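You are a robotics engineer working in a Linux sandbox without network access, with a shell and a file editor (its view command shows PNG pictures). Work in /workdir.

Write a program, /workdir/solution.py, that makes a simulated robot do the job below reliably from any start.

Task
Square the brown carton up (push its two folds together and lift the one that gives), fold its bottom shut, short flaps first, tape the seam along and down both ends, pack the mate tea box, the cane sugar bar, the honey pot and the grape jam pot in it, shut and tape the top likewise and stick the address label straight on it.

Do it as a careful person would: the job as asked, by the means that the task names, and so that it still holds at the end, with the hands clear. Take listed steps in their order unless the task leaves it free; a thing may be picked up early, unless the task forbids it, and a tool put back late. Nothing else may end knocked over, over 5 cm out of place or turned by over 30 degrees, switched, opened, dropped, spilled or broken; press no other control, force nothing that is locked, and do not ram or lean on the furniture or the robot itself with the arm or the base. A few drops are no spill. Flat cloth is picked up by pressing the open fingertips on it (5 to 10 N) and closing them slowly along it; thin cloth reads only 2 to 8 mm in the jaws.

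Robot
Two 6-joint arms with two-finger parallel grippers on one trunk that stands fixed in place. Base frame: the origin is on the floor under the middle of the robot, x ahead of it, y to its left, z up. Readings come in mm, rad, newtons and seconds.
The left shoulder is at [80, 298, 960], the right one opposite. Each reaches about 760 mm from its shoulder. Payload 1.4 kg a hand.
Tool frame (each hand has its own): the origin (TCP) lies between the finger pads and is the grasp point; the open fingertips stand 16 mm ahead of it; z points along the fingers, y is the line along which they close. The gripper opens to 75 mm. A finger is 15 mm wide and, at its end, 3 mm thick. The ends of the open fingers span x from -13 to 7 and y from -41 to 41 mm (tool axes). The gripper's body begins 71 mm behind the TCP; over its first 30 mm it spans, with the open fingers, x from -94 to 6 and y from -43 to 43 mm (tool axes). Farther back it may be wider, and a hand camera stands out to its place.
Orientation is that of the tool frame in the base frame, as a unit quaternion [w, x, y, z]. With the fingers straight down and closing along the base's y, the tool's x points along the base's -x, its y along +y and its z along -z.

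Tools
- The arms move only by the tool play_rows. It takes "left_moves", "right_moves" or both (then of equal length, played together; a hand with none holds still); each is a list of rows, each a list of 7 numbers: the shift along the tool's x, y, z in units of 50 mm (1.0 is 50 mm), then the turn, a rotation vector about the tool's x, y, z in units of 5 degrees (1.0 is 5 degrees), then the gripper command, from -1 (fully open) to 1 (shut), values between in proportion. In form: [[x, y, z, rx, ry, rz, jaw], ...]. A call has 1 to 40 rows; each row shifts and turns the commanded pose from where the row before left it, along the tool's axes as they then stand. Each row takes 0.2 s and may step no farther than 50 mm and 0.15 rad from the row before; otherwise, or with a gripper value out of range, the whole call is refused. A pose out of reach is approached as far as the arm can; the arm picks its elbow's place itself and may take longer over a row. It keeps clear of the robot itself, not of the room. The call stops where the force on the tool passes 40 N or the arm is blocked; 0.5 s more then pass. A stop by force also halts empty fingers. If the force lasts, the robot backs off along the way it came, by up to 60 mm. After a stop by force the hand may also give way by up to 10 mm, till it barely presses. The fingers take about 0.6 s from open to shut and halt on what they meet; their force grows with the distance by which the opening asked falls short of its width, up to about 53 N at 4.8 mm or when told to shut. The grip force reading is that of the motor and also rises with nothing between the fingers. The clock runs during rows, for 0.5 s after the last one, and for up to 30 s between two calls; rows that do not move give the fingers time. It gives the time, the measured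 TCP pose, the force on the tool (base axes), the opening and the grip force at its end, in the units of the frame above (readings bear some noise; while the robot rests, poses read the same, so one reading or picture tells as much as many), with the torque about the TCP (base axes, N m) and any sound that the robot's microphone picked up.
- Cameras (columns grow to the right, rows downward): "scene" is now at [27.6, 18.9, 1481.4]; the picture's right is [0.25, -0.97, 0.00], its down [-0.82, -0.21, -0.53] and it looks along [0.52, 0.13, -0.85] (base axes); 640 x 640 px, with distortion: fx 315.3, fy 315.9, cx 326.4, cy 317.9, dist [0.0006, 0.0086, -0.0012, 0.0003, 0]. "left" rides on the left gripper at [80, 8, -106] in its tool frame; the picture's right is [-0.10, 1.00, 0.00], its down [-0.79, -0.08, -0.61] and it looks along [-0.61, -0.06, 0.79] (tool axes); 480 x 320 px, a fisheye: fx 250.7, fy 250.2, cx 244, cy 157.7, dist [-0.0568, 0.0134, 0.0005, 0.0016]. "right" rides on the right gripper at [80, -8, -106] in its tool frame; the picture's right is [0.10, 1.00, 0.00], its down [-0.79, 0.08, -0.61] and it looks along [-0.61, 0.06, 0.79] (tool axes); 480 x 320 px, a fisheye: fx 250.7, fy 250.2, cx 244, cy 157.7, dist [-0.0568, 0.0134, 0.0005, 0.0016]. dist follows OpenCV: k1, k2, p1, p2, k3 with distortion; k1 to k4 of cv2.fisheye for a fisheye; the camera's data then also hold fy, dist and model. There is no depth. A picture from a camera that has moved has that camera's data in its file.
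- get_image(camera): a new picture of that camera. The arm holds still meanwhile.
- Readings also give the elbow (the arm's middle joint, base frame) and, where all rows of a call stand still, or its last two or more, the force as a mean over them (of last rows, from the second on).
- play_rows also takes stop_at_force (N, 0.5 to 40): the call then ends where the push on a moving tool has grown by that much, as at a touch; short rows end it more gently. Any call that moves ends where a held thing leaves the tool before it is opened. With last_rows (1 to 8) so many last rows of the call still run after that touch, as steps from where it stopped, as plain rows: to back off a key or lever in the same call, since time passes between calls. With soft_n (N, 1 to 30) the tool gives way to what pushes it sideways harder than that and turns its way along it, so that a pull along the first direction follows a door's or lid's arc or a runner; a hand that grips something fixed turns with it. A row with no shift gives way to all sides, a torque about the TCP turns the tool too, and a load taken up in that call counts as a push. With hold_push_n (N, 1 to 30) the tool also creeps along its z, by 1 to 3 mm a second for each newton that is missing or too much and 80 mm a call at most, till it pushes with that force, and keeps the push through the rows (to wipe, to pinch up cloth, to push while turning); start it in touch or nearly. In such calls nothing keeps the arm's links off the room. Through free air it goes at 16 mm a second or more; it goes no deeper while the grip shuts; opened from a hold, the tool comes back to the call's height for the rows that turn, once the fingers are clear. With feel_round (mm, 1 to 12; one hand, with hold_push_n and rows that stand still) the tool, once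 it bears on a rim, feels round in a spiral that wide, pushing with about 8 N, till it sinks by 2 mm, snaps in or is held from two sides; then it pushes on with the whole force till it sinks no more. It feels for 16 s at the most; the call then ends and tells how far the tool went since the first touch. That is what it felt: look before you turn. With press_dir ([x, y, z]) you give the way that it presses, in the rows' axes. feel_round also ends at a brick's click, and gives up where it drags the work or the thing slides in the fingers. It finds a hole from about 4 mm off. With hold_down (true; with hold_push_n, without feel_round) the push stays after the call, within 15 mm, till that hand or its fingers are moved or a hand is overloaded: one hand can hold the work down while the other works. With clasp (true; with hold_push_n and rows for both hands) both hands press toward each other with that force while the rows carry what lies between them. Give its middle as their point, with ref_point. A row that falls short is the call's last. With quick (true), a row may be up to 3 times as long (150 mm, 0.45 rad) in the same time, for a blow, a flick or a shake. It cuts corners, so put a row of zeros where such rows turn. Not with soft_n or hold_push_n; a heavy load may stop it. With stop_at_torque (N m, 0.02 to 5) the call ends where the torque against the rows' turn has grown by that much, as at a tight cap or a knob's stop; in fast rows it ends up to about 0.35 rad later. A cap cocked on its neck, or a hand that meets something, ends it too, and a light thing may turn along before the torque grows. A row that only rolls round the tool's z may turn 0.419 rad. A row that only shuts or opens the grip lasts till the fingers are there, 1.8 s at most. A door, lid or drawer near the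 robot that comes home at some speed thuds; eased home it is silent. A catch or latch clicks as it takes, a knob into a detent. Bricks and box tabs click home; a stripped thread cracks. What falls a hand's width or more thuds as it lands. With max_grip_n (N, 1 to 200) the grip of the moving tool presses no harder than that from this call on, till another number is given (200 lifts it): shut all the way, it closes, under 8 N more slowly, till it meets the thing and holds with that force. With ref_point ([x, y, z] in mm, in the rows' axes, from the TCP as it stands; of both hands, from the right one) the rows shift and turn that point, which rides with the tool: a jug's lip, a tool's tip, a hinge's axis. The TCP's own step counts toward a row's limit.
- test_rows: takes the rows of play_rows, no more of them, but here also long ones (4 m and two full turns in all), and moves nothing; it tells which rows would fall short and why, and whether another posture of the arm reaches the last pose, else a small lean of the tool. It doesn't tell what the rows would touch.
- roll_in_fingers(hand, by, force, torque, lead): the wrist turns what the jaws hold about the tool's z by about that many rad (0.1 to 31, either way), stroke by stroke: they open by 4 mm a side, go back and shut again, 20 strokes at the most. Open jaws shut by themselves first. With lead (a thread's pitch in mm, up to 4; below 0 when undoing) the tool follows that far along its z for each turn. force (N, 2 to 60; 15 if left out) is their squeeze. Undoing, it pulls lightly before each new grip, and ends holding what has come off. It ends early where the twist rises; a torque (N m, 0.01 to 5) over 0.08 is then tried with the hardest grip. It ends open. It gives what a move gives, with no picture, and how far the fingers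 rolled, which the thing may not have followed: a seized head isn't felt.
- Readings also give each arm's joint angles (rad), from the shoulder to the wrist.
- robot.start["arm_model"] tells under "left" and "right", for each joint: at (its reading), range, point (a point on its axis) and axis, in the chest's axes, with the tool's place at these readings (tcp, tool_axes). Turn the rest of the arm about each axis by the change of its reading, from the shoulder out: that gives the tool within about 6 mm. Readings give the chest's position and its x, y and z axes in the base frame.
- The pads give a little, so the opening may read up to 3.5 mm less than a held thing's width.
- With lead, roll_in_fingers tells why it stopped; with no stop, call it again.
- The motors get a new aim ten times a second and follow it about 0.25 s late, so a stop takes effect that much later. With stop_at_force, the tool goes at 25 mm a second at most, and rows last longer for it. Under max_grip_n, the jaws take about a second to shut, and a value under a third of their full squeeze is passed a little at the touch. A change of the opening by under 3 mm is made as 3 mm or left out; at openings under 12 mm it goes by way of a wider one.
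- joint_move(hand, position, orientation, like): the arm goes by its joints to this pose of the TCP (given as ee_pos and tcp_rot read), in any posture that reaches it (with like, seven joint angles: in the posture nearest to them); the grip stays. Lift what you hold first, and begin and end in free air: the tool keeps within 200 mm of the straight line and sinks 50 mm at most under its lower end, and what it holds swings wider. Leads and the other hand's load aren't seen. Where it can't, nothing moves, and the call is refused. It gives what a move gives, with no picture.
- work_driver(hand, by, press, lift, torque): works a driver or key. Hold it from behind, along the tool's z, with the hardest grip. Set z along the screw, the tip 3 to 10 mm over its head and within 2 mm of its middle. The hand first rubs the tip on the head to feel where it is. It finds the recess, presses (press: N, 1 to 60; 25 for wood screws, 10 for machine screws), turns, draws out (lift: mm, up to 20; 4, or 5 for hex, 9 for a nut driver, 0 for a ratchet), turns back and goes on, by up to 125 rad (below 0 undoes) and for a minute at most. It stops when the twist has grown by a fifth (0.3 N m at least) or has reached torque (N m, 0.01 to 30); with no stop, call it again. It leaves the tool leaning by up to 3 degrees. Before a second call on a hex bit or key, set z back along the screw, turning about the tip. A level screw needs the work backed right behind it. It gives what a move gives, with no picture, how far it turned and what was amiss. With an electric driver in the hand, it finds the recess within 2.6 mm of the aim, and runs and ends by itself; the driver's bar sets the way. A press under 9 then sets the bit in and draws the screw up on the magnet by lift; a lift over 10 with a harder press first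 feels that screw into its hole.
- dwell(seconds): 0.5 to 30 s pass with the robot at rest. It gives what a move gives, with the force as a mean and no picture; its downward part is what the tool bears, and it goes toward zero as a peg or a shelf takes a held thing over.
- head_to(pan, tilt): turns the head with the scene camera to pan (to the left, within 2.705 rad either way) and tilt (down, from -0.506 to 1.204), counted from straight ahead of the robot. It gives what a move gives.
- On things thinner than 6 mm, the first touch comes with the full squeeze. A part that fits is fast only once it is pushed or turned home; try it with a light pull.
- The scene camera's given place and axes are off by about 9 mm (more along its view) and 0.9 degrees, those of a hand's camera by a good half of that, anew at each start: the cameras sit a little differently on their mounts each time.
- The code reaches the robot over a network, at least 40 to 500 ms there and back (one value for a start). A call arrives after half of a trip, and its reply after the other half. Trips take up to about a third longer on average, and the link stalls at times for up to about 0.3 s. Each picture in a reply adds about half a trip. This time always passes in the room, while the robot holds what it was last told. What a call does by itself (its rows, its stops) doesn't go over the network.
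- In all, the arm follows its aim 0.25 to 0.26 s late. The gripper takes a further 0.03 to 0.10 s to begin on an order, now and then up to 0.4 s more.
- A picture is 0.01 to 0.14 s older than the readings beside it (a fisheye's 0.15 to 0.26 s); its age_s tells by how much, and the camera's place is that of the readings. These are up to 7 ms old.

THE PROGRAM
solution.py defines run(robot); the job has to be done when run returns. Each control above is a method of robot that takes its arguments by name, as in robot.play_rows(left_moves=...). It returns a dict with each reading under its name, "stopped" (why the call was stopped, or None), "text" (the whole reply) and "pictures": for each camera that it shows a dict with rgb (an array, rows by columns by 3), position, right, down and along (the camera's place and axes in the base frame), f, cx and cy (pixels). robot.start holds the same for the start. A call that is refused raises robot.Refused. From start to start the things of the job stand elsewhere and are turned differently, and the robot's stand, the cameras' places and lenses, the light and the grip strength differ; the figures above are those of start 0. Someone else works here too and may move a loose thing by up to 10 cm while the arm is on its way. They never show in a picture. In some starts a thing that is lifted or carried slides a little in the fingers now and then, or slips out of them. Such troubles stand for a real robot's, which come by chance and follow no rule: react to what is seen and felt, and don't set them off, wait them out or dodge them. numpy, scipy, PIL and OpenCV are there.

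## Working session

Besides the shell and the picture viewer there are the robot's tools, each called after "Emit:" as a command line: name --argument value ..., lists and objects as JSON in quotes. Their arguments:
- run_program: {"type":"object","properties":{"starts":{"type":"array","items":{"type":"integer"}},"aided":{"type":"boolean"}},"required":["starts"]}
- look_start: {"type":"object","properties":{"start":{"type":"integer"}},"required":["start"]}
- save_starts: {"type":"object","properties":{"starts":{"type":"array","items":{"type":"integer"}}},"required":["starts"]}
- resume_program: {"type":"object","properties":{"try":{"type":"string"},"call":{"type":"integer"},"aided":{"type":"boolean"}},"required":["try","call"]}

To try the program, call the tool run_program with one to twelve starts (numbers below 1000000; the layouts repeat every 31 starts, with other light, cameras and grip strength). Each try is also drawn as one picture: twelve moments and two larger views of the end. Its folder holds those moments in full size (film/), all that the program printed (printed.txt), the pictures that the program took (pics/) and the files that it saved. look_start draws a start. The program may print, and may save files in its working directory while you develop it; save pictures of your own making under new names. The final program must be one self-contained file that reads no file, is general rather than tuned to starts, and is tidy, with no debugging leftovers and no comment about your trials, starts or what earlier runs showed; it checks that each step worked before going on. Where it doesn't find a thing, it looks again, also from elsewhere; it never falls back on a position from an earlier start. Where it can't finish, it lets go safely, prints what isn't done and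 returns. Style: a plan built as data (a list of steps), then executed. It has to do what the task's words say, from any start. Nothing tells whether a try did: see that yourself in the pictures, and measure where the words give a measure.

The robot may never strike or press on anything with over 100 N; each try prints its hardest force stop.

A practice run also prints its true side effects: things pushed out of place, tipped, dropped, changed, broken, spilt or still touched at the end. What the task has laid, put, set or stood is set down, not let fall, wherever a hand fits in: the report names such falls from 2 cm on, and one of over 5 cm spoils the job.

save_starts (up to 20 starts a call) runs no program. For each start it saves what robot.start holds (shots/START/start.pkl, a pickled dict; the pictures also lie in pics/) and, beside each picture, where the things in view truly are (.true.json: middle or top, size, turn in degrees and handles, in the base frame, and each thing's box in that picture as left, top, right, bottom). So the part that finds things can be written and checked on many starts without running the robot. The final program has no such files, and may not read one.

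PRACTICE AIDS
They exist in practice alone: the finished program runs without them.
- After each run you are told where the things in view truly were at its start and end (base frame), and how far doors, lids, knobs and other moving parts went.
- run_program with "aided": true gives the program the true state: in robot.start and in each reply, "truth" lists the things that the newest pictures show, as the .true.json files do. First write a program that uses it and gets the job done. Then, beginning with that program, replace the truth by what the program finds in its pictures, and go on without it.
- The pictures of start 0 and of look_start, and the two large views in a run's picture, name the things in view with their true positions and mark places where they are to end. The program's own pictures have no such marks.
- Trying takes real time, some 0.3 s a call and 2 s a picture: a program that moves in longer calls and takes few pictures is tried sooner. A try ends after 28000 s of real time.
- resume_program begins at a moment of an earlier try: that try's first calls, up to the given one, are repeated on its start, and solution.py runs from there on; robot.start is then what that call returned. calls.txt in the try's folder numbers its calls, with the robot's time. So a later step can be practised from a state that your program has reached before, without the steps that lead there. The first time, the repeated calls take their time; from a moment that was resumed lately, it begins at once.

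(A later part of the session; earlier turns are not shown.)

```bash
cd /workdir; for s in 13; do echo "=== $s"; grep -v "find \(tea\|sugar\|honey\|jam\|gun\|flat\) scene\|roll \[\|take_stock_again\|find label scene" runs/103_start$s/out.txt | cut -c1-200; done
```

```text
=== 13
calibrated 0.43
== #31 survey done t=70 cpu 14
== #45 turn_gun done t=107 cpu 1
#48 confirm honey right [387 -248    0] 0.71 [1 -1  0]
#50 confirm honey right [387 -248    0] 0.68 [1 -1  0]
#61 MOVED honey pot [ 412. -366.  793.] -> [ 413. -366.  770.] 0 since 60
#69 confirm jam right [497 -242    0] 0.93 [-1 -3  0]
#71 confirm jam right [497 -241    0] 0.81 [-1 -2  0]
#83 MOVED grape jam pot [ 515. -367.  795.] -> [ 517. -367.  775.] 1 since 82
#85 MOVED grape jam pot [ 515. -366.  770.] -> [ 513. -366.  763.] 1 since 84
== #87 clear_away done t=176 cpu 11
#96 LOOK 269/0.97 269/0.97 C[457 -99 745] yaw -23 up [-22 -53   0] corner 2 U[0 0 0 0] L[0 0 0 0] ERR [ 2 -2 -1] 0 0 [0 0 0 0] 
#105 LOOK 278/0.96 278/0.96 C[421 -54 745] yaw -54 up [-46 -34   0] corner 2 U[0 0 0 0] L[0 0 0 0] ERR [ 3 -3 -2] 1 0 [0 0 0 0] 
== #105 shift_flat done t=229 cpu 11
#123 STOP stopped in row 2 (left hand): the arm was blocked (hand on something outside); the commanded pose is now the measured one
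#123 TROUBLE square the carton up: stopped in row 2 (left hand): the arm was blocked (hand on something outside); the commanded pose is now the measured one [('gives', 1839), ('squeeze', 1832), ('play
== #133 free_hands done t=296 cpu 0
#134 LOOK 284/0.96 284/0.97 C[406 -48 745] yaw -54 up [-47 -33   0] corner 2 U[0 0 0 0] L[0 0 0 0] ERR [ 3 -3 -2] 1 0 [ 0  0 -1  0] 
#160 LOOK 332/0.98 332/0.98 C[377 -19 801] yaw -52 up [-45 -35   0] corner 50 U[0 0 0 0] L[0 0 0 0] ERR [-1 -1  1] 0 2 [0 0 0 0] 
== #160 square_up done t=362 cpu 5
#170 LOOK 238/0.97 141/0.42 C[448 -15 868] yaw -51 up [ 0  0 57] corner 59 U[-1  2  0  2] L[0 0 0 0] ERR [-2  3  1] 0 2 [-1  2  1  2] 
== #170 stand_bottom_up done t=397 cpu 6
#189 LOOK 303/0.96 303/0.96 C[453 -13 868] yaw -69 up [ 0  0 57] corner 83 U[-2  0 -3  2] L[0 0 0 0] ERR [ 0 -1  1] 0 -1 [-1  0 -1  2] 
#189 TROUBLE square the carton up: the carton is not square [('succeeds', 2564), ('true_up', 1912)]
#190 LOOK 303/0.96 C[453 -13 868] yaw -69 up [ 0  0 57] corner 83 U[-2  0 -3  2] L[0 0 0 0] ERR [ 0 -1  1] 0 -1 [-1  0 -2  2] 
#209 LOOK 303/0.97 302/0.97 C[454 -13 868] yaw -70 up [ 0  0 57] corner 84 U[-2  1 -3  1] L[0 0 0 0] ERR [0 0 1] -0 -0 [-1  1 -1  2] 
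== #209 true_up done t=496 cpu 7
#217 LOOK 284/0.94 276/0.93 C[454 -12 868] yaw -70 up [ 0  0 57] corner 87 U[72  3 -4  0] L[0 0 0 0] ERR [-2  1  1] -0 -0 [  0 -73  -2   1] 
#217 TROUBLE fold the bottom shut: a short flap stands open [('succeeds', 2564), ('fold_short_flaps', 1952)]
#218 LOOK 278/0.93 C[453 -12 868] yaw -70 up [ 0  0 57] corner 87 U[72 -4 -4  1] L[0 0 0 0] ERR [-2  1  1] -0 -1 [  0 -80  -3   2] 
#227 LOOK 287/0.95 287/0.95 C[454 -13 868] yaw -69 up [ 0  0 57] corner 87 U[76  4 -4  0] L[0 0 0 0] ERR [-2  1  1] 0 -1 [  0 -78  -3   2] 
#227 TROUBLE fold the bottom shut: a short flap stands open [('succeeds', 2564), ('fold_short_flaps', 1952)]
#228 LOOK 281/0.93 C[453 -12 868] yaw -70 up [ 0  0 57] corner 87 U[76 -4 -5  1] L[0 0 0 0] ERR [-2  1  1] -0 -1 [ -1 -86  -3   2] 
#237 LOOK 287/0.95 279/0.93 C[454 -13 868] yaw -70 up [ 0  0 57] corner 87 U[79  3 -4  0] L[0 0 0 0] ERR [-2  0  1] 0 -0 [  1 -85  -2   1] 
#237 TROUBLE fold the bottom shut: a short flap stands open [('succeeds', 2564), ('fold_short_flaps', 1952)]
#238 LOOK 287/0.95 C[454 -13 868] yaw -69 up [ 0  0 57] corner 87 U[79  4 -4  0] L[0 0 0 0] ERR [-2  0  1] 0 -0 [  0 -85  -2   1] 
#247 LOOK 288/0.95 279/0.93 C[454 -12 868] yaw -69 up [ 0  0 57] corner 87 U[80  5 -4  0] L[0 0 0 0] ERR [-2  0  1] 0 -0 [  0 -82  -3   2] 
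#247 TROUBLE fold the bottom shut: a short flap stands open [('succeeds', 2564), ('fold_short_flaps', 1952)]
#248 LOOK 289/0.95 C[454 -13 868] yaw -69 up [ 0  0 57] corner 87 U[81 85 -4  0] L[0 0 0 0] ERR [-2  0  1] 0 -0 [ 1 -2 -2  1] 
#269 LOOK 240/0.97 240/0.97 C[457 -19 868] yaw -69 up [ 0  0 57] corner 87 U[89 86 35 51] L[0 0 0 0] ERR [-1  1  1] 0 -1 [ 2 -3  1 -2] 
== #269 fold_long_flaps done t=740 cpu 8
#279 LOOK 223/0.97 222/0.97 C[456 -13 868] yaw -28 up [ 0  0 57] corner 88 U[36 86 34 53] L[0 0 0 0] ERR [ 0 -1  1] 1 0 [-52  -2   0   1] 
== #279 turn_for_taping done t=770 cpu 6
== #285 ready_gun done t=788 cpu 0
#301 LOOK 105/0.94 C[451 -22 868] yaw -26 up [ 0  0 57] corner 88 U[40 99 89 87] L[0 0 0 0] ERR [0 0 1] 0 -0 [-50   9   0  -3] l[-76  13  55] F[ 3  -1 -14] w52
#303 GRIP 0.68 [ 6.3 -0.6 -1.9] [ 0.1 -0.6 -0.3]
#337 TROUBLE tape the bottom: the tape tore [('succeeds', 2564), ('tape_seam', 2220), ('_t', 2547), ('to', 2160)]
== #350 free_hands done t=931 cpu 0
#351 LOOK 170/0.97 C[454 -26 868] yaw -24 up [ 0  0 57] corner 87 U[39 88 88 81] L[0 0 0 0] ERR [-1  1  1] 1 -1 [-51  -2  -2  -9] 
== #358 ready_gun done t=950 cpu 0
#371 LOOK 74/0.95 C[453 -27 868] yaw -23 up [ 0  0 57] corner 89 U[40 57 94 85] L[0 0 0 0] ERR [-1  0  1] 0 0 [-50 -33   4  -6] l[-90   4  55] F[ 5  -1 -17] w52
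#373 GRIP 0.56 [ 5.5 -0.6 -1.1] [ 0.  -1.1 -0.3]
#414 LOOK 169/0.97 C[455 -25 868] yaw -22 up [ 0  0 57] corner 88 U[40 80 86 82] L[0 0 0 0] ERR [0 0 1] 0 -0 [-50 -10  -5  -8] 
== #414 tape_seam done t=1071 cpu 11
== #420 put_gun_aside done t=1090 cpu 0
#443 LOOK 177/0.93 143/0.94 C[444 -25 858] yaw -192 up [-56  12   0] corner 90 U[0 0 0 0] L[90 90 90 90] ERR [-4 -3  5] 112 -1 [-1 -1 -1  0] 
== #443 upend done t=1144 cpu 5
#454 LOOK 239/0.97 150/0.68 C[435 -17 793] yaw 124 up [ 0  0 57] corner 90 U[ 3 -3  5 -2] L[90 90 90 90] ERR [-2  0  0] 0 -1 [ 2 -3  4 -2] 
== #454 set_on_bottom done t=1194 cpu 7
#457 confirm tea left [383 539 137] 0.85 [-1  1  0]
#459 confirm tea left [383 537 136] 0.71 [-1 -1 -1]
#479 MOVED mate tea box [489. -43. 813.] -> [491. -45. 781.] 5 since 478
#480 MOVED mate tea box [491. -45. 781.] -> [487. -42. 775.] 5 since 479
#485 LOOK 226/0.96 C[442 -13 793] yaw -57 up [ 0  0 57] corner 90 U[-3  3 -2  5] L[90 90 90 90] ERR [-1  1  0] 1 -1 [-3  2 -1  4] 
packed tea [49  27 -25] 1 0 485
== #485 pack done t=1251 cpu 6
#488 confirm sugar left [444 395 134] 0.96 [-2  0  0]
#490 confirm sugar left [445 396 136] 0.79 [-1  1  2]
#508 MOVED cane sugar bar [450. -76. 807.] -> [452. -81. 782.] 10 since 507
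#514 MOVED mate tea box [495. -40. 768.] -> [501. -36. 768.] 0 since 513
#514 MOVED cane sugar bar [450. -83. 775.] -> [448. -85. 765.] 0 since 513
#517 LOOK 223/0.96 C[439 -16 793] yaw -55 up [ 0  0 57] corner 90 U[-3  3 -2  5] L[90 90 90 90] ERR [-2  1  0] 0 -1 [-3  2 -2  4] 
packed sugar [60 -33 -28] -4 0 517
== #517 pack done t=1313 cpu 6
#520 confirm honey right [412 -369    0] 0.65 [-1 -3  0]
#522 confirm honey right [412 -372    0] 0.50 [-1 -6  0]
#540 MOVED honey pot [386.  26. 812.] -> [385.  23. 778.] 1 since 539
#541 MOVED honey pot [385.  23. 778.] -> [389.  21. 771.] 1 since 540
#545 LOOK 218/0.95 C[435 -16 793] yaw -54 up [ 0  0 57] corner 90 U[-3  1 -2  4] L[90 90 90 90] ERR [-2  0  0] 1 -1 [-3  2 -2  4] 
packed honey [-59 -20 -23] 61 0 545
== #545 pack done t=1377 cpu 9
#548 confirm jam right [513 -369    0] 0.65 [-2 -2  0]
#550 confirm jam right [514 -371    0] 0.64 [-1 -4  0]
#572 MOVED grape jam pot [425.  60. 814.] -> [429.  63. 788.] 7 since 571
#578 MOVED honey pot [386.  22. 770.] -> [378.  20. 770.] 0 since 577
#578 MOVED grape jam pot [430.  67. 783.] -> [433.  69. 770.] 0 since 577
#581 LOOK 218/0.96 C[438 -11 793] yaw -57 up [ 0  0 57] corner 90 U[-4  1 -3  4] L[90 90 90 90] ERR [-2  0  0] 1 -1 [-3  2 -2  4] 
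packed jam [-71  33 -23] -74 0 581
== #581 pack done t=1446 cpu 7
#589 LOOK 217/0.96 217/0.96 C[439 -12 793] yaw -57 up [ 0  0 57] corner 90 U[27 65 -3 -1] L[90 90 90 90] ERR [-1  0  0] 1 -1 [-37  -2  -1   0] 
#589 TROUBLE fold the top shut: a short flap stands open [('succeeds', 2564), ('fold_short_flaps', 1952)]
#590 LOOK 217/0.97 C[439 -12 793] yaw -57 up [ 0  0 57] corner 90 U[27 66 -3 -1] L[90 90 90 90] ERR [-1  0  0] 1 -1 [-37  -1  -1   0] 
#599 LOOK 215/0.96 215/0.96 C[439 -12 793] yaw -57 up [ 0  0 57] corner 90 U[71 67 -3  0] L[90 90 90 90] ERR [-1 -1  0] 1 -1 [ 2 -3 -2  0] 
== #599 fold_short_flaps done t=1522 cpu 9
#605 MOVED mate tea box [499. -32. 768.] -> [512. -26. 768.] 0 since 604
#605 MOVED cane sugar bar [445. -80. 765.] -> [462. -79. 765.] 0 since 604
#619 LOOK 172/0.95 175/0.96 C[451 -13 793] yaw -52 up [ 0  0 57] corner 90 U[83 82 32 -2] L[90 90 90 90] ERR [-12  19   0] 17 -1 [ 1 -5 -1 -1] 
#619 TROUBLE fold the top shut: a long flap stands open [('succeeds', 2564), ('fold_long_flaps', 1991)]
#620 LOOK 175/0.96 C[451 -13 793] yaw -52 up [ 0  0 57] corner 90 U[83 82 32 -2] L[90 90 90 90] ERR [-12  19   0] 17 -1 [ 1 -5 -1 -1] 
#638 LOOK 183/0.92 186/0.97 C[451 -15 793] yaw -53 up [ 0  0 57] corner 90 U[91 89 35 51] L[90 90 90 90] ERR [-1  0  0] 1 -1 [ 3  2 -1  1] 
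== #638 fold_long_flaps done t=1678 cpu 6
#642 MOVED mate tea box [515. -31. 768.] -> [511. -10. 768.] 0 since 641
#642 MOVED cane sugar bar [463. -82. 765.] -> [480. -77. 765.] 0 since 641
#642 MOVED grape jam pot [439.  64. 770.] -> [408.  52. 770.] 0 since 641
#648 LOOK 178/0.97 178/0.97 C[446 -18 793] yaw -33 up [ 0  0 57] corner 90 U[88 79 34 49] L[90 90 90 90] ERR [-1  0  0] 1 -1 [ 0 -8  1 -1] 
== #648 turn_for_taping done t=1704 cpu 5
== #654 ready_gun done t=1722 cpu 0
#667 LOOK 72/0.96 C[446 -19 793] yaw -32 up [ 0  0 57] corner 90 U[35 92 96 88] L[90 90 90 90] ERR [ 0 -1  0] 1 -1 [-55   2   7  -3] l[-75  -1  56] F[ 3  -1 -14] w52
#669 GRIP 0.66 [ 5.6 -0.5  1.1] [-0.  -0.8 -0.3]
#710 LOOK 141/0.96 C[446 -18 793] yaw -32 up [ 0  0 57] corner 90 U[34 89 91 81] L[90 90 90 90] ERR [-1  0  0] 1 -1 [-56  -1   0  -9] 
== #710 tape_seam done t=1844 cpu 10
== #716 put_gun_aside done t=1862 cpu 0
== #731 put_gun_back done t=1891 cpu 1
#766 find stuck scene [460  10 147] 0.56 [ -1    2 -179]
== #766 stick_label done t=1950 cpu 1
#775 MOVED grape jam pot [398.  55. 770.] -> [391.  57. 770.] 0 since 774
#782 find stuck scene [441  23 148] 0.57 [-1   1 179]
== #782 smooth_label done t=2000 cpu 0
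FINISHED
```

View /workdir/runs/103_start13/film.png

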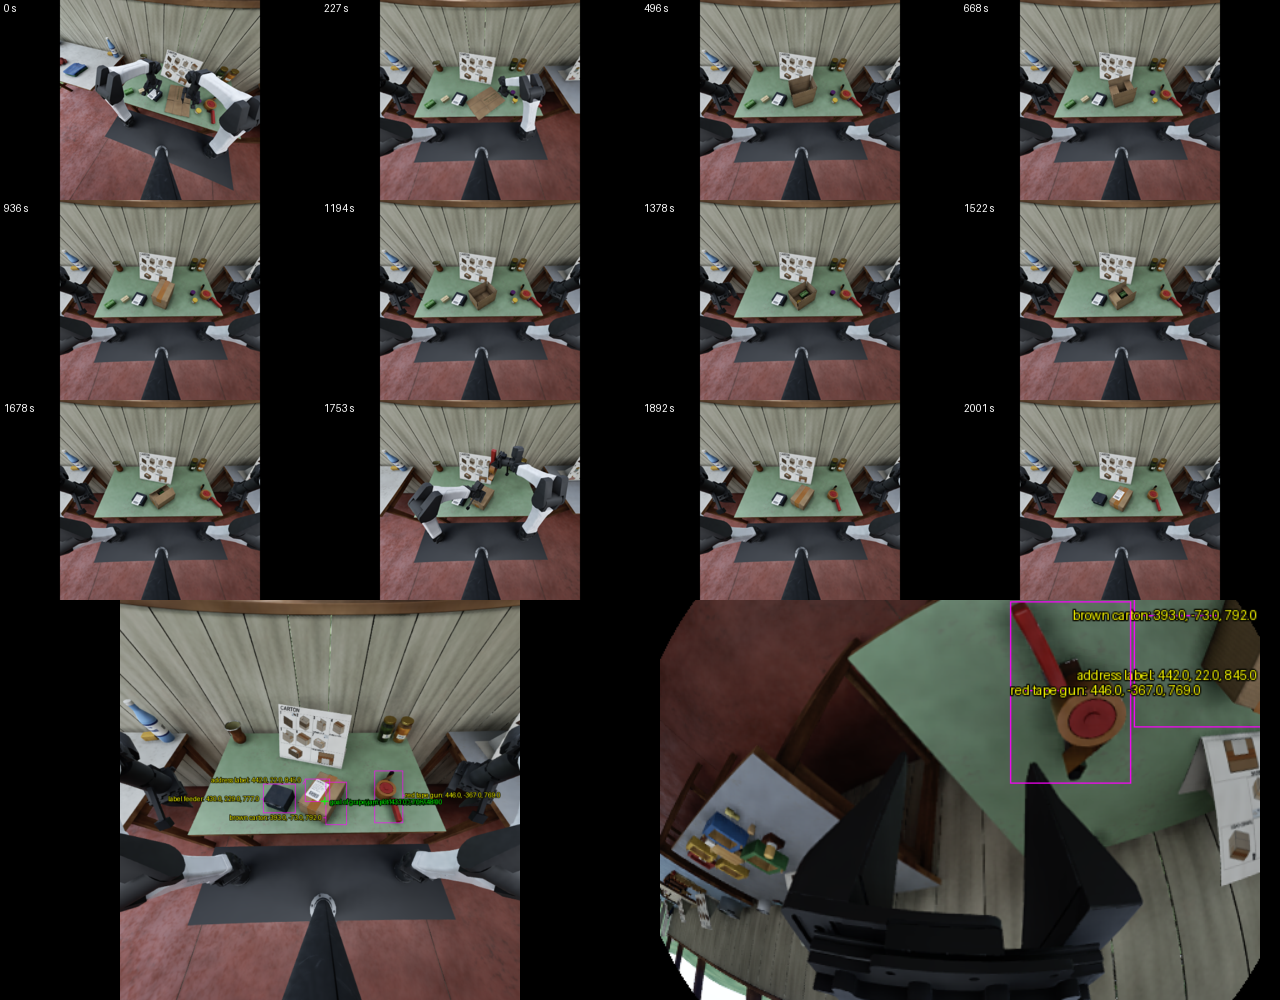

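```bash
cd /workdir; sed -n 1,110p src/60_plans.py; cat dev/lib.py; cat dev/z.py
```

```text
# ---------------------------------------------------------------- ways of handling the carton

FLOOR = [Box((750, 0, TABLE - 40), (940, 1500, 80), work=TIPS)]
UNKNOWN_ROOM = [Box((750, 0, TABLE), (940, 1500, 160)), Box((900, 0, 870), (440, 1000, 280))]


def effort(paths):
    return sum(path.strain + path.cost for path in paths)


def easiest(paths):
    return min(((effort([path]), path) for path in paths), key=lambda plan: plan[0])


def tight(gap, roomy=25):
    """The strain of a carried thing that passes another at this distance."""
    return strain(90, gap, roomy)


def vantage_path(hand, mount, spot, obstacles):
    """A posture from which the hand's camera, at its place and attitude on the hand, looks down on a spot."""
    sight, (head, tilt) = mount[1][:, 2], grid(range(-180, 180, 20), (0, 15, 30))
    axes = pointing(head, tilt) @ from_rotvec(unit(np.cross(sight, Z)) * np.arccos(sight[2]))
    return Path(hand, [(vec(*spot, TABLE) - axes @ sight * 330, axes, obstacles, tilt / 30)], FULL_OPENING, mount[0])


def hands_for(first, second):
    """Which of two places each hand takes: the left one takes that which lies farther to the left."""
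    return dict(zip(HANDS, (0, 1) if first[1] > second[1] else (1, 0)))


def pinch_station(carton, index, obstacles, tilts, places, away=0, skip=(), ways=(0.5,)):
    """The station of a hand that pinches an upper flap, or that stands `away` from it, ready to slide on."""
    tilt, roll, place, way = grid(tilts, (0, 180), places, ways)
    hinge, along, normal = carton.flap(index, carton.upper[index])
    edge = np.cross(normal, along)
    axes = np.column_stack([edge, normal, along]) @ pointing(0, tilt, 0, roll)
    return (hinge + along * 50 + edge * place[:, None] + unit(along - (along + axes[:, :, 2]) * way[:, None]) * away, axes,
            obstacles + carton.boxes(skip=skip), abs(tilt) / 200 + abs(place) / 200)


def pinch_stations(cartons, index, obstacles, tilts, places, ways=(0.5,)):
    """Stations for a hand that slides on to an upper flap, holds it through these states and slides off it."""
    return [pinch_station(carton, index, obstacles, tilts, places, away, ways=ways)
            for carton, away in [(cartons[0], 52)] + [(carton, 0) for carton in cartons] + [(cartons[-1], 52)]]


def nudging_path(states, spot, inward, obstacles):
    """The shut fingertips come down beside the flat carton and push its edge through these states."""
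    tilt, lean, roll = grid(range(-15, 46, 15), range(-45, 46, 15), range(0, 360, 90))
    stations = []
    for carton, gap, high in [(states[0], 12, 80), (states[0], 12, 0), *[(state, 0, 0) for state in states], (states[-1], 12, 40)]:
        push = carton.axes @ inward
        axes, point = pointing(bearing(push), tilt, lean, roll), vec(*carton.place(*spot)[:2], TABLE + 2 + high) - push * gap
        stations.append((touching(point, -push, axes), axes, FLOOR + obstacles + carton.boxes(work=range(12), by=FINGERS),
                         abs(tilt - 10) / 40 + abs(lean) / 60))
    return *easiest(Path(hand, stations, rigid=True, roomy=12) for hand in HANDS), states


def nudging_plan(flat, things):
    """The push that brings the flat carton nearest to a place with room for the hands at both folds."""
    def poorness(carton):
        beside = carton.place(np.outer((-1, 1), (205, 240, 290)), vec(20, 60, 110))
        room = min((thing.distance(beside) - vec(20, 40, 55)).min() for thing in things)
        return (np.maximum(0, 1 - room / 30) ** 2 * 3 + things.crowding(carton, 25, 90)
                + (wrap(bearing(carton.axes[:, 0]) + 82) / 25) ** 2 + (norm(carton.centre[:2] - vec(480, -20)) / 120) ** 2)

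    pushes = [(vec(x, 0, 126 * side), -Z * side) for x in (-160, -120, -80, 0, 80, 120, 160) for side in (1, -1)]
    pushes += [(vec(186 * side, 0, z), -X * side) for z in (-100, -35, 0, 35, 100) for side in (1, -1)]
    options, least = [], min(10, flat.room(things) - 2)
    for spot, inward in pushes:
        states = nudged(flat, spot, inward)
        for count, state in enumerate(states[1:], 2):
            if state.room(things) < least:
                break
            options.append((poorness(state), states[:count], spot, inward))
    options.sort(key=lambda option: option[0])
    return cheapest((nudging_path(*option[1:], things) for option in options), 5, 40)


SQUARING = (2, 2, 2, 24, 45, 62, 76, 90, 106, 85, 65, 50)


def squaring_paths(flat, obstacles):
    """The left hand stops the first fold while the right one lifts the second and pushes it over."""
    along, yaw = flat.axes[:, 0], bearing(flat.axes[:, 0])
    front = flat.wall(3)[0] - along * 8
    states = [lying(front, yaw, corner) for corner in np.maximum(SQUARING, flat.corner)]
    lean, roll, more = grid(range(-45, 46, 15), (90, 270), (-20, -10, 0, 10))
    dislike = abs(lean) / 100 + abs(more) / 20
    options = []
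    for offset in (0, -30, 30):
        stations = {hand: [] for hand in HANDS}
        for step, carton in enumerate(states):
            gap, high = {0: (20, 75), 1: (20, 0), len(states) - 1: (22, 12)}.get(step, (0, 0))
            aside, lower = carton.axes[:, 2] * offset + Z * high, 14 * min(1, carton.corner / 90) ** 2
            first = front - along * (LENGTH / 2 + 3 + 1.5 * high * (step > 0)) + aside
            second = carton.wall(0)[0] + carton.axes @ heading(carton.corner) * (WIDTH / 2 - lower) + aside + Z
            second += along * (gap + max(0, lower * np.cos(carton.corner * DEG)))
            panels = lying(front, yaw, min(carton.corner, 85)).boxes(work=range(12), by=FINGERS)
            stations["left"].append((first, pointing(yaw, 34 + more, lean, roll), FLOOR + obstacles + panels, dislike))
            stations["right"].append((second, pointing(yaw + 180, 30 - carton.corner / 12 + more, lean, roll),
                                      FLOOR + obstacles + carton.boxes(work=range(12), by=FINGERS), dislike))
        paths = {"left": Path("left", stations["left"], roomy=14, rigid=True)}
        paths["right"] = Path("right", [(point, axes, near + [paths["left"].balls(2)], dislike)
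                                        for point, axes, near, dislike in stations["right"]], roomy=14)
        options.append((effort(paths.values()) + abs(offset) / 100, paths))
    return *min(options, key=lambda option: option[0]), states


import glob,pickle,numpy as np
np.set_printoptions(precision=1,suppress=True,linewidth=170)
exec(''.join(open(f).read() for f in sorted(glob.glob('/workdir/src/*.py'))))
def LOG(n): return pickle.load(open(glob.glob('/workdir/runs/%03d_*'%n)[0]+'/log.pkl','rb'))
def Q(r,h): return np.delete(r[h+'_joint angles'],2)
import json,time
def truth(i):
    T={}
    for c in ['scene','left','right']:
        for t in json.load(open(f'/workdir/shots/{i}/pics/000_{c}.true.json'))['things']: T.setdefault(t['name'],t)
    return T
TN={'tea':'mate tea box','sugar':'cane sugar bar','honey':'honey pot','jam':'grape jam pot','label':'address label','gun':'red tape gun'}
def layout(i):
    """flat carton, poses"""
    T=truth(i); P={k:vec(*(T[n]['centre']+rot_z(T[n]['yaw'])@vec(32,9.5,0)*(k=='gun'))[:2],T[n]['yaw']+90*(k=='label')) for k,n in TN.items() if n in T}
    P.update({k:vec(*v) for k,v in json.load(open('/workdir/dev/extra.json')).get(str(i),{}).items() if k not in P and k!='table'})
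    t=T['brown carton inside']; R=rot_z(t['yaw']); return lying(np.array(t['top'])+R@vec(0,44.5,0),t['yaw'],2),P
def around(P,*skip): return [s for k,p in P.items() if k not in skip for s in solids(k,p)]
def POSE(r,h):
    w,x,y,z=r[h+'_tcp_rot']; return np.array(r[h+'_ee_pos'],float),Rotation.from_quat([x,y,z,w]).as_matrix()
def Q(r,h): return inverse(h,*POSE(r,h),at=0)[0]
def RUN(n,s=None): return pickle.load(open(glob.glob('/workdir/runs/%03d_start%s'%(n,'*' if s is None else s))[0]+'/log.pkl','rb'))['log']
def dump(n,s,first,last,hands=HANDS):
    for e in RUN(n,s):
        if first<=e['n']<=last and e['name']!='get_image':
            r=e['reply']; o='#%d t%.0f'%(e['n'],r['time_s'])
            for h in hands:
                p,R=POSE(r,h); ap,aR=e['aim'][h]
                o+=' | %s tip%s aim%s F%s z%s w%.0f'%(h[0],(p+R@TIP).round().astype(int),(ap+aR@TIP-p-R@TIP).round().astype(int),np.round(r[h+'_ft_force']).astype(int),(R[:,2]*10).round().astype(int),r[h+'_gripper_width'])
            print(o,r.get('heard',''))
import base64
def thaw(v):
    if isinstance(v,list): return [thaw(x) for x in v]
        d={k:thaw(x) for k,x in v.items() if k!='__c'}
        if '__c' not in v: return d
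        o=object.__new__(globals()[v['__c']]); o.__dict__.update(d); return o
    return v
def SNAP(e):
    d=thaw(pickle.loads(base64.b64decode(e['snap']))); off=d['_cal'][0]
    for h in HANDS: set_offset(h,off[h])
    return d
def dump(n,s,first,last,hands=HANDS):
    for e in RUN(n,s):
        if first<=e['n']<=last and e['name']!='get_image':
            d=SNAP(e); a=object.__new__(Arms); a.reply=e['reply']; a.aim=e['aim']; a.load=d['_load']; r=a.reply; o='#%d t%.0f'%(e['n'],r['time_s'])
            for h in hands:
                o+=' | %s%s lag%s F%s M%s w%.0f'%(h[0],a.tip(h).round().astype(int),(place_of(h,a.aimed(h))-a.tip(h)).round().astype(int),a.push(h).round().astype(int),np.round(r[h+'_ft_force']).astype(int),r[h+'_gripper_width'])
            print(o.replace('  ',' ').replace('  ',' ').replace('[ ','['),r.get('heard',''),(r.get('stopped') or '')[:40])
def arms_of(e):
    d=SNAP(e); a=object.__new__(Arms); a.reply=e['reply']; a.aim=e['aim']; a.load=d['_load']; ey=object.__new__(Eyes); ey.arms=a; _,ey.errors,ey.mounts=d['_cal']; return a,ey,d
def view_of(e,cam=None):
    a,ey,d=arms_of(e); cam=cam or list(e['pictures'])[0]; a.call=lambda *x,**k:{'pictures':e['pictures']}; return ey.look(cam),a,d
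def table(i):
    n,r,l=json.load(open('/workdir/dev/extra.json'))[str(i)]['table']; P=layout(i)[1]
    if l-r<1270: m=np.clip((l+r)/2,-150,100); r,l=min(r,m-640),max(l,m+640)
    return round((n-12)/50)*50,r,l
def failed(i):
    P,c,t=pickle.load(open(f'/tmp/fail_{i}.pkl','rb')); return P,Carton(**c),t
def cs(c): return 'C%s yaw %.0f'%(c.centre.round().astype(int),bearing(c.axes[:,0]) if abs(c.axes[2,0])<.7 else bearing(crosswise(c))-90)
"""z.py cols half width  run_start:n,n,n ... : scene crops round the carton"""
from vis import *
import sys
ims=[]; cols,half,width=map(int,sys.argv[1:4])
for a in sys.argv[4:]:
    r,ns=a.split(':'); n,s=r.split('_'); L=RUN(int(n),s)
    for k in map(int,ns.split(',')):
        e=[e for e in L if e['pictures'] and e['n']<=k][-1]; cam=list(e['pictures'])[0]; v=View(e['pictures'][cam]); im=v.rgb
        if cam=='scene':
            d=SNAP(e); u=v.project(d['carton'].centre+Z*30).astype(int); im=im[max(0,u[1]-half):u[1]+half,max(0,u[0]-half):u[0]+half]
        im=cv2.resize(np.ascontiguousarray(im),None,fx=width/im.shape[1],fy=width/im.shape[1],interpolation=cv2.INTER_CUBIC); cv2.putText(im,'%s #%d'%(r,e['n']),(3,14),0,.5,(255,255,0),1); ims.append(im)
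mont(ims,cols)
```

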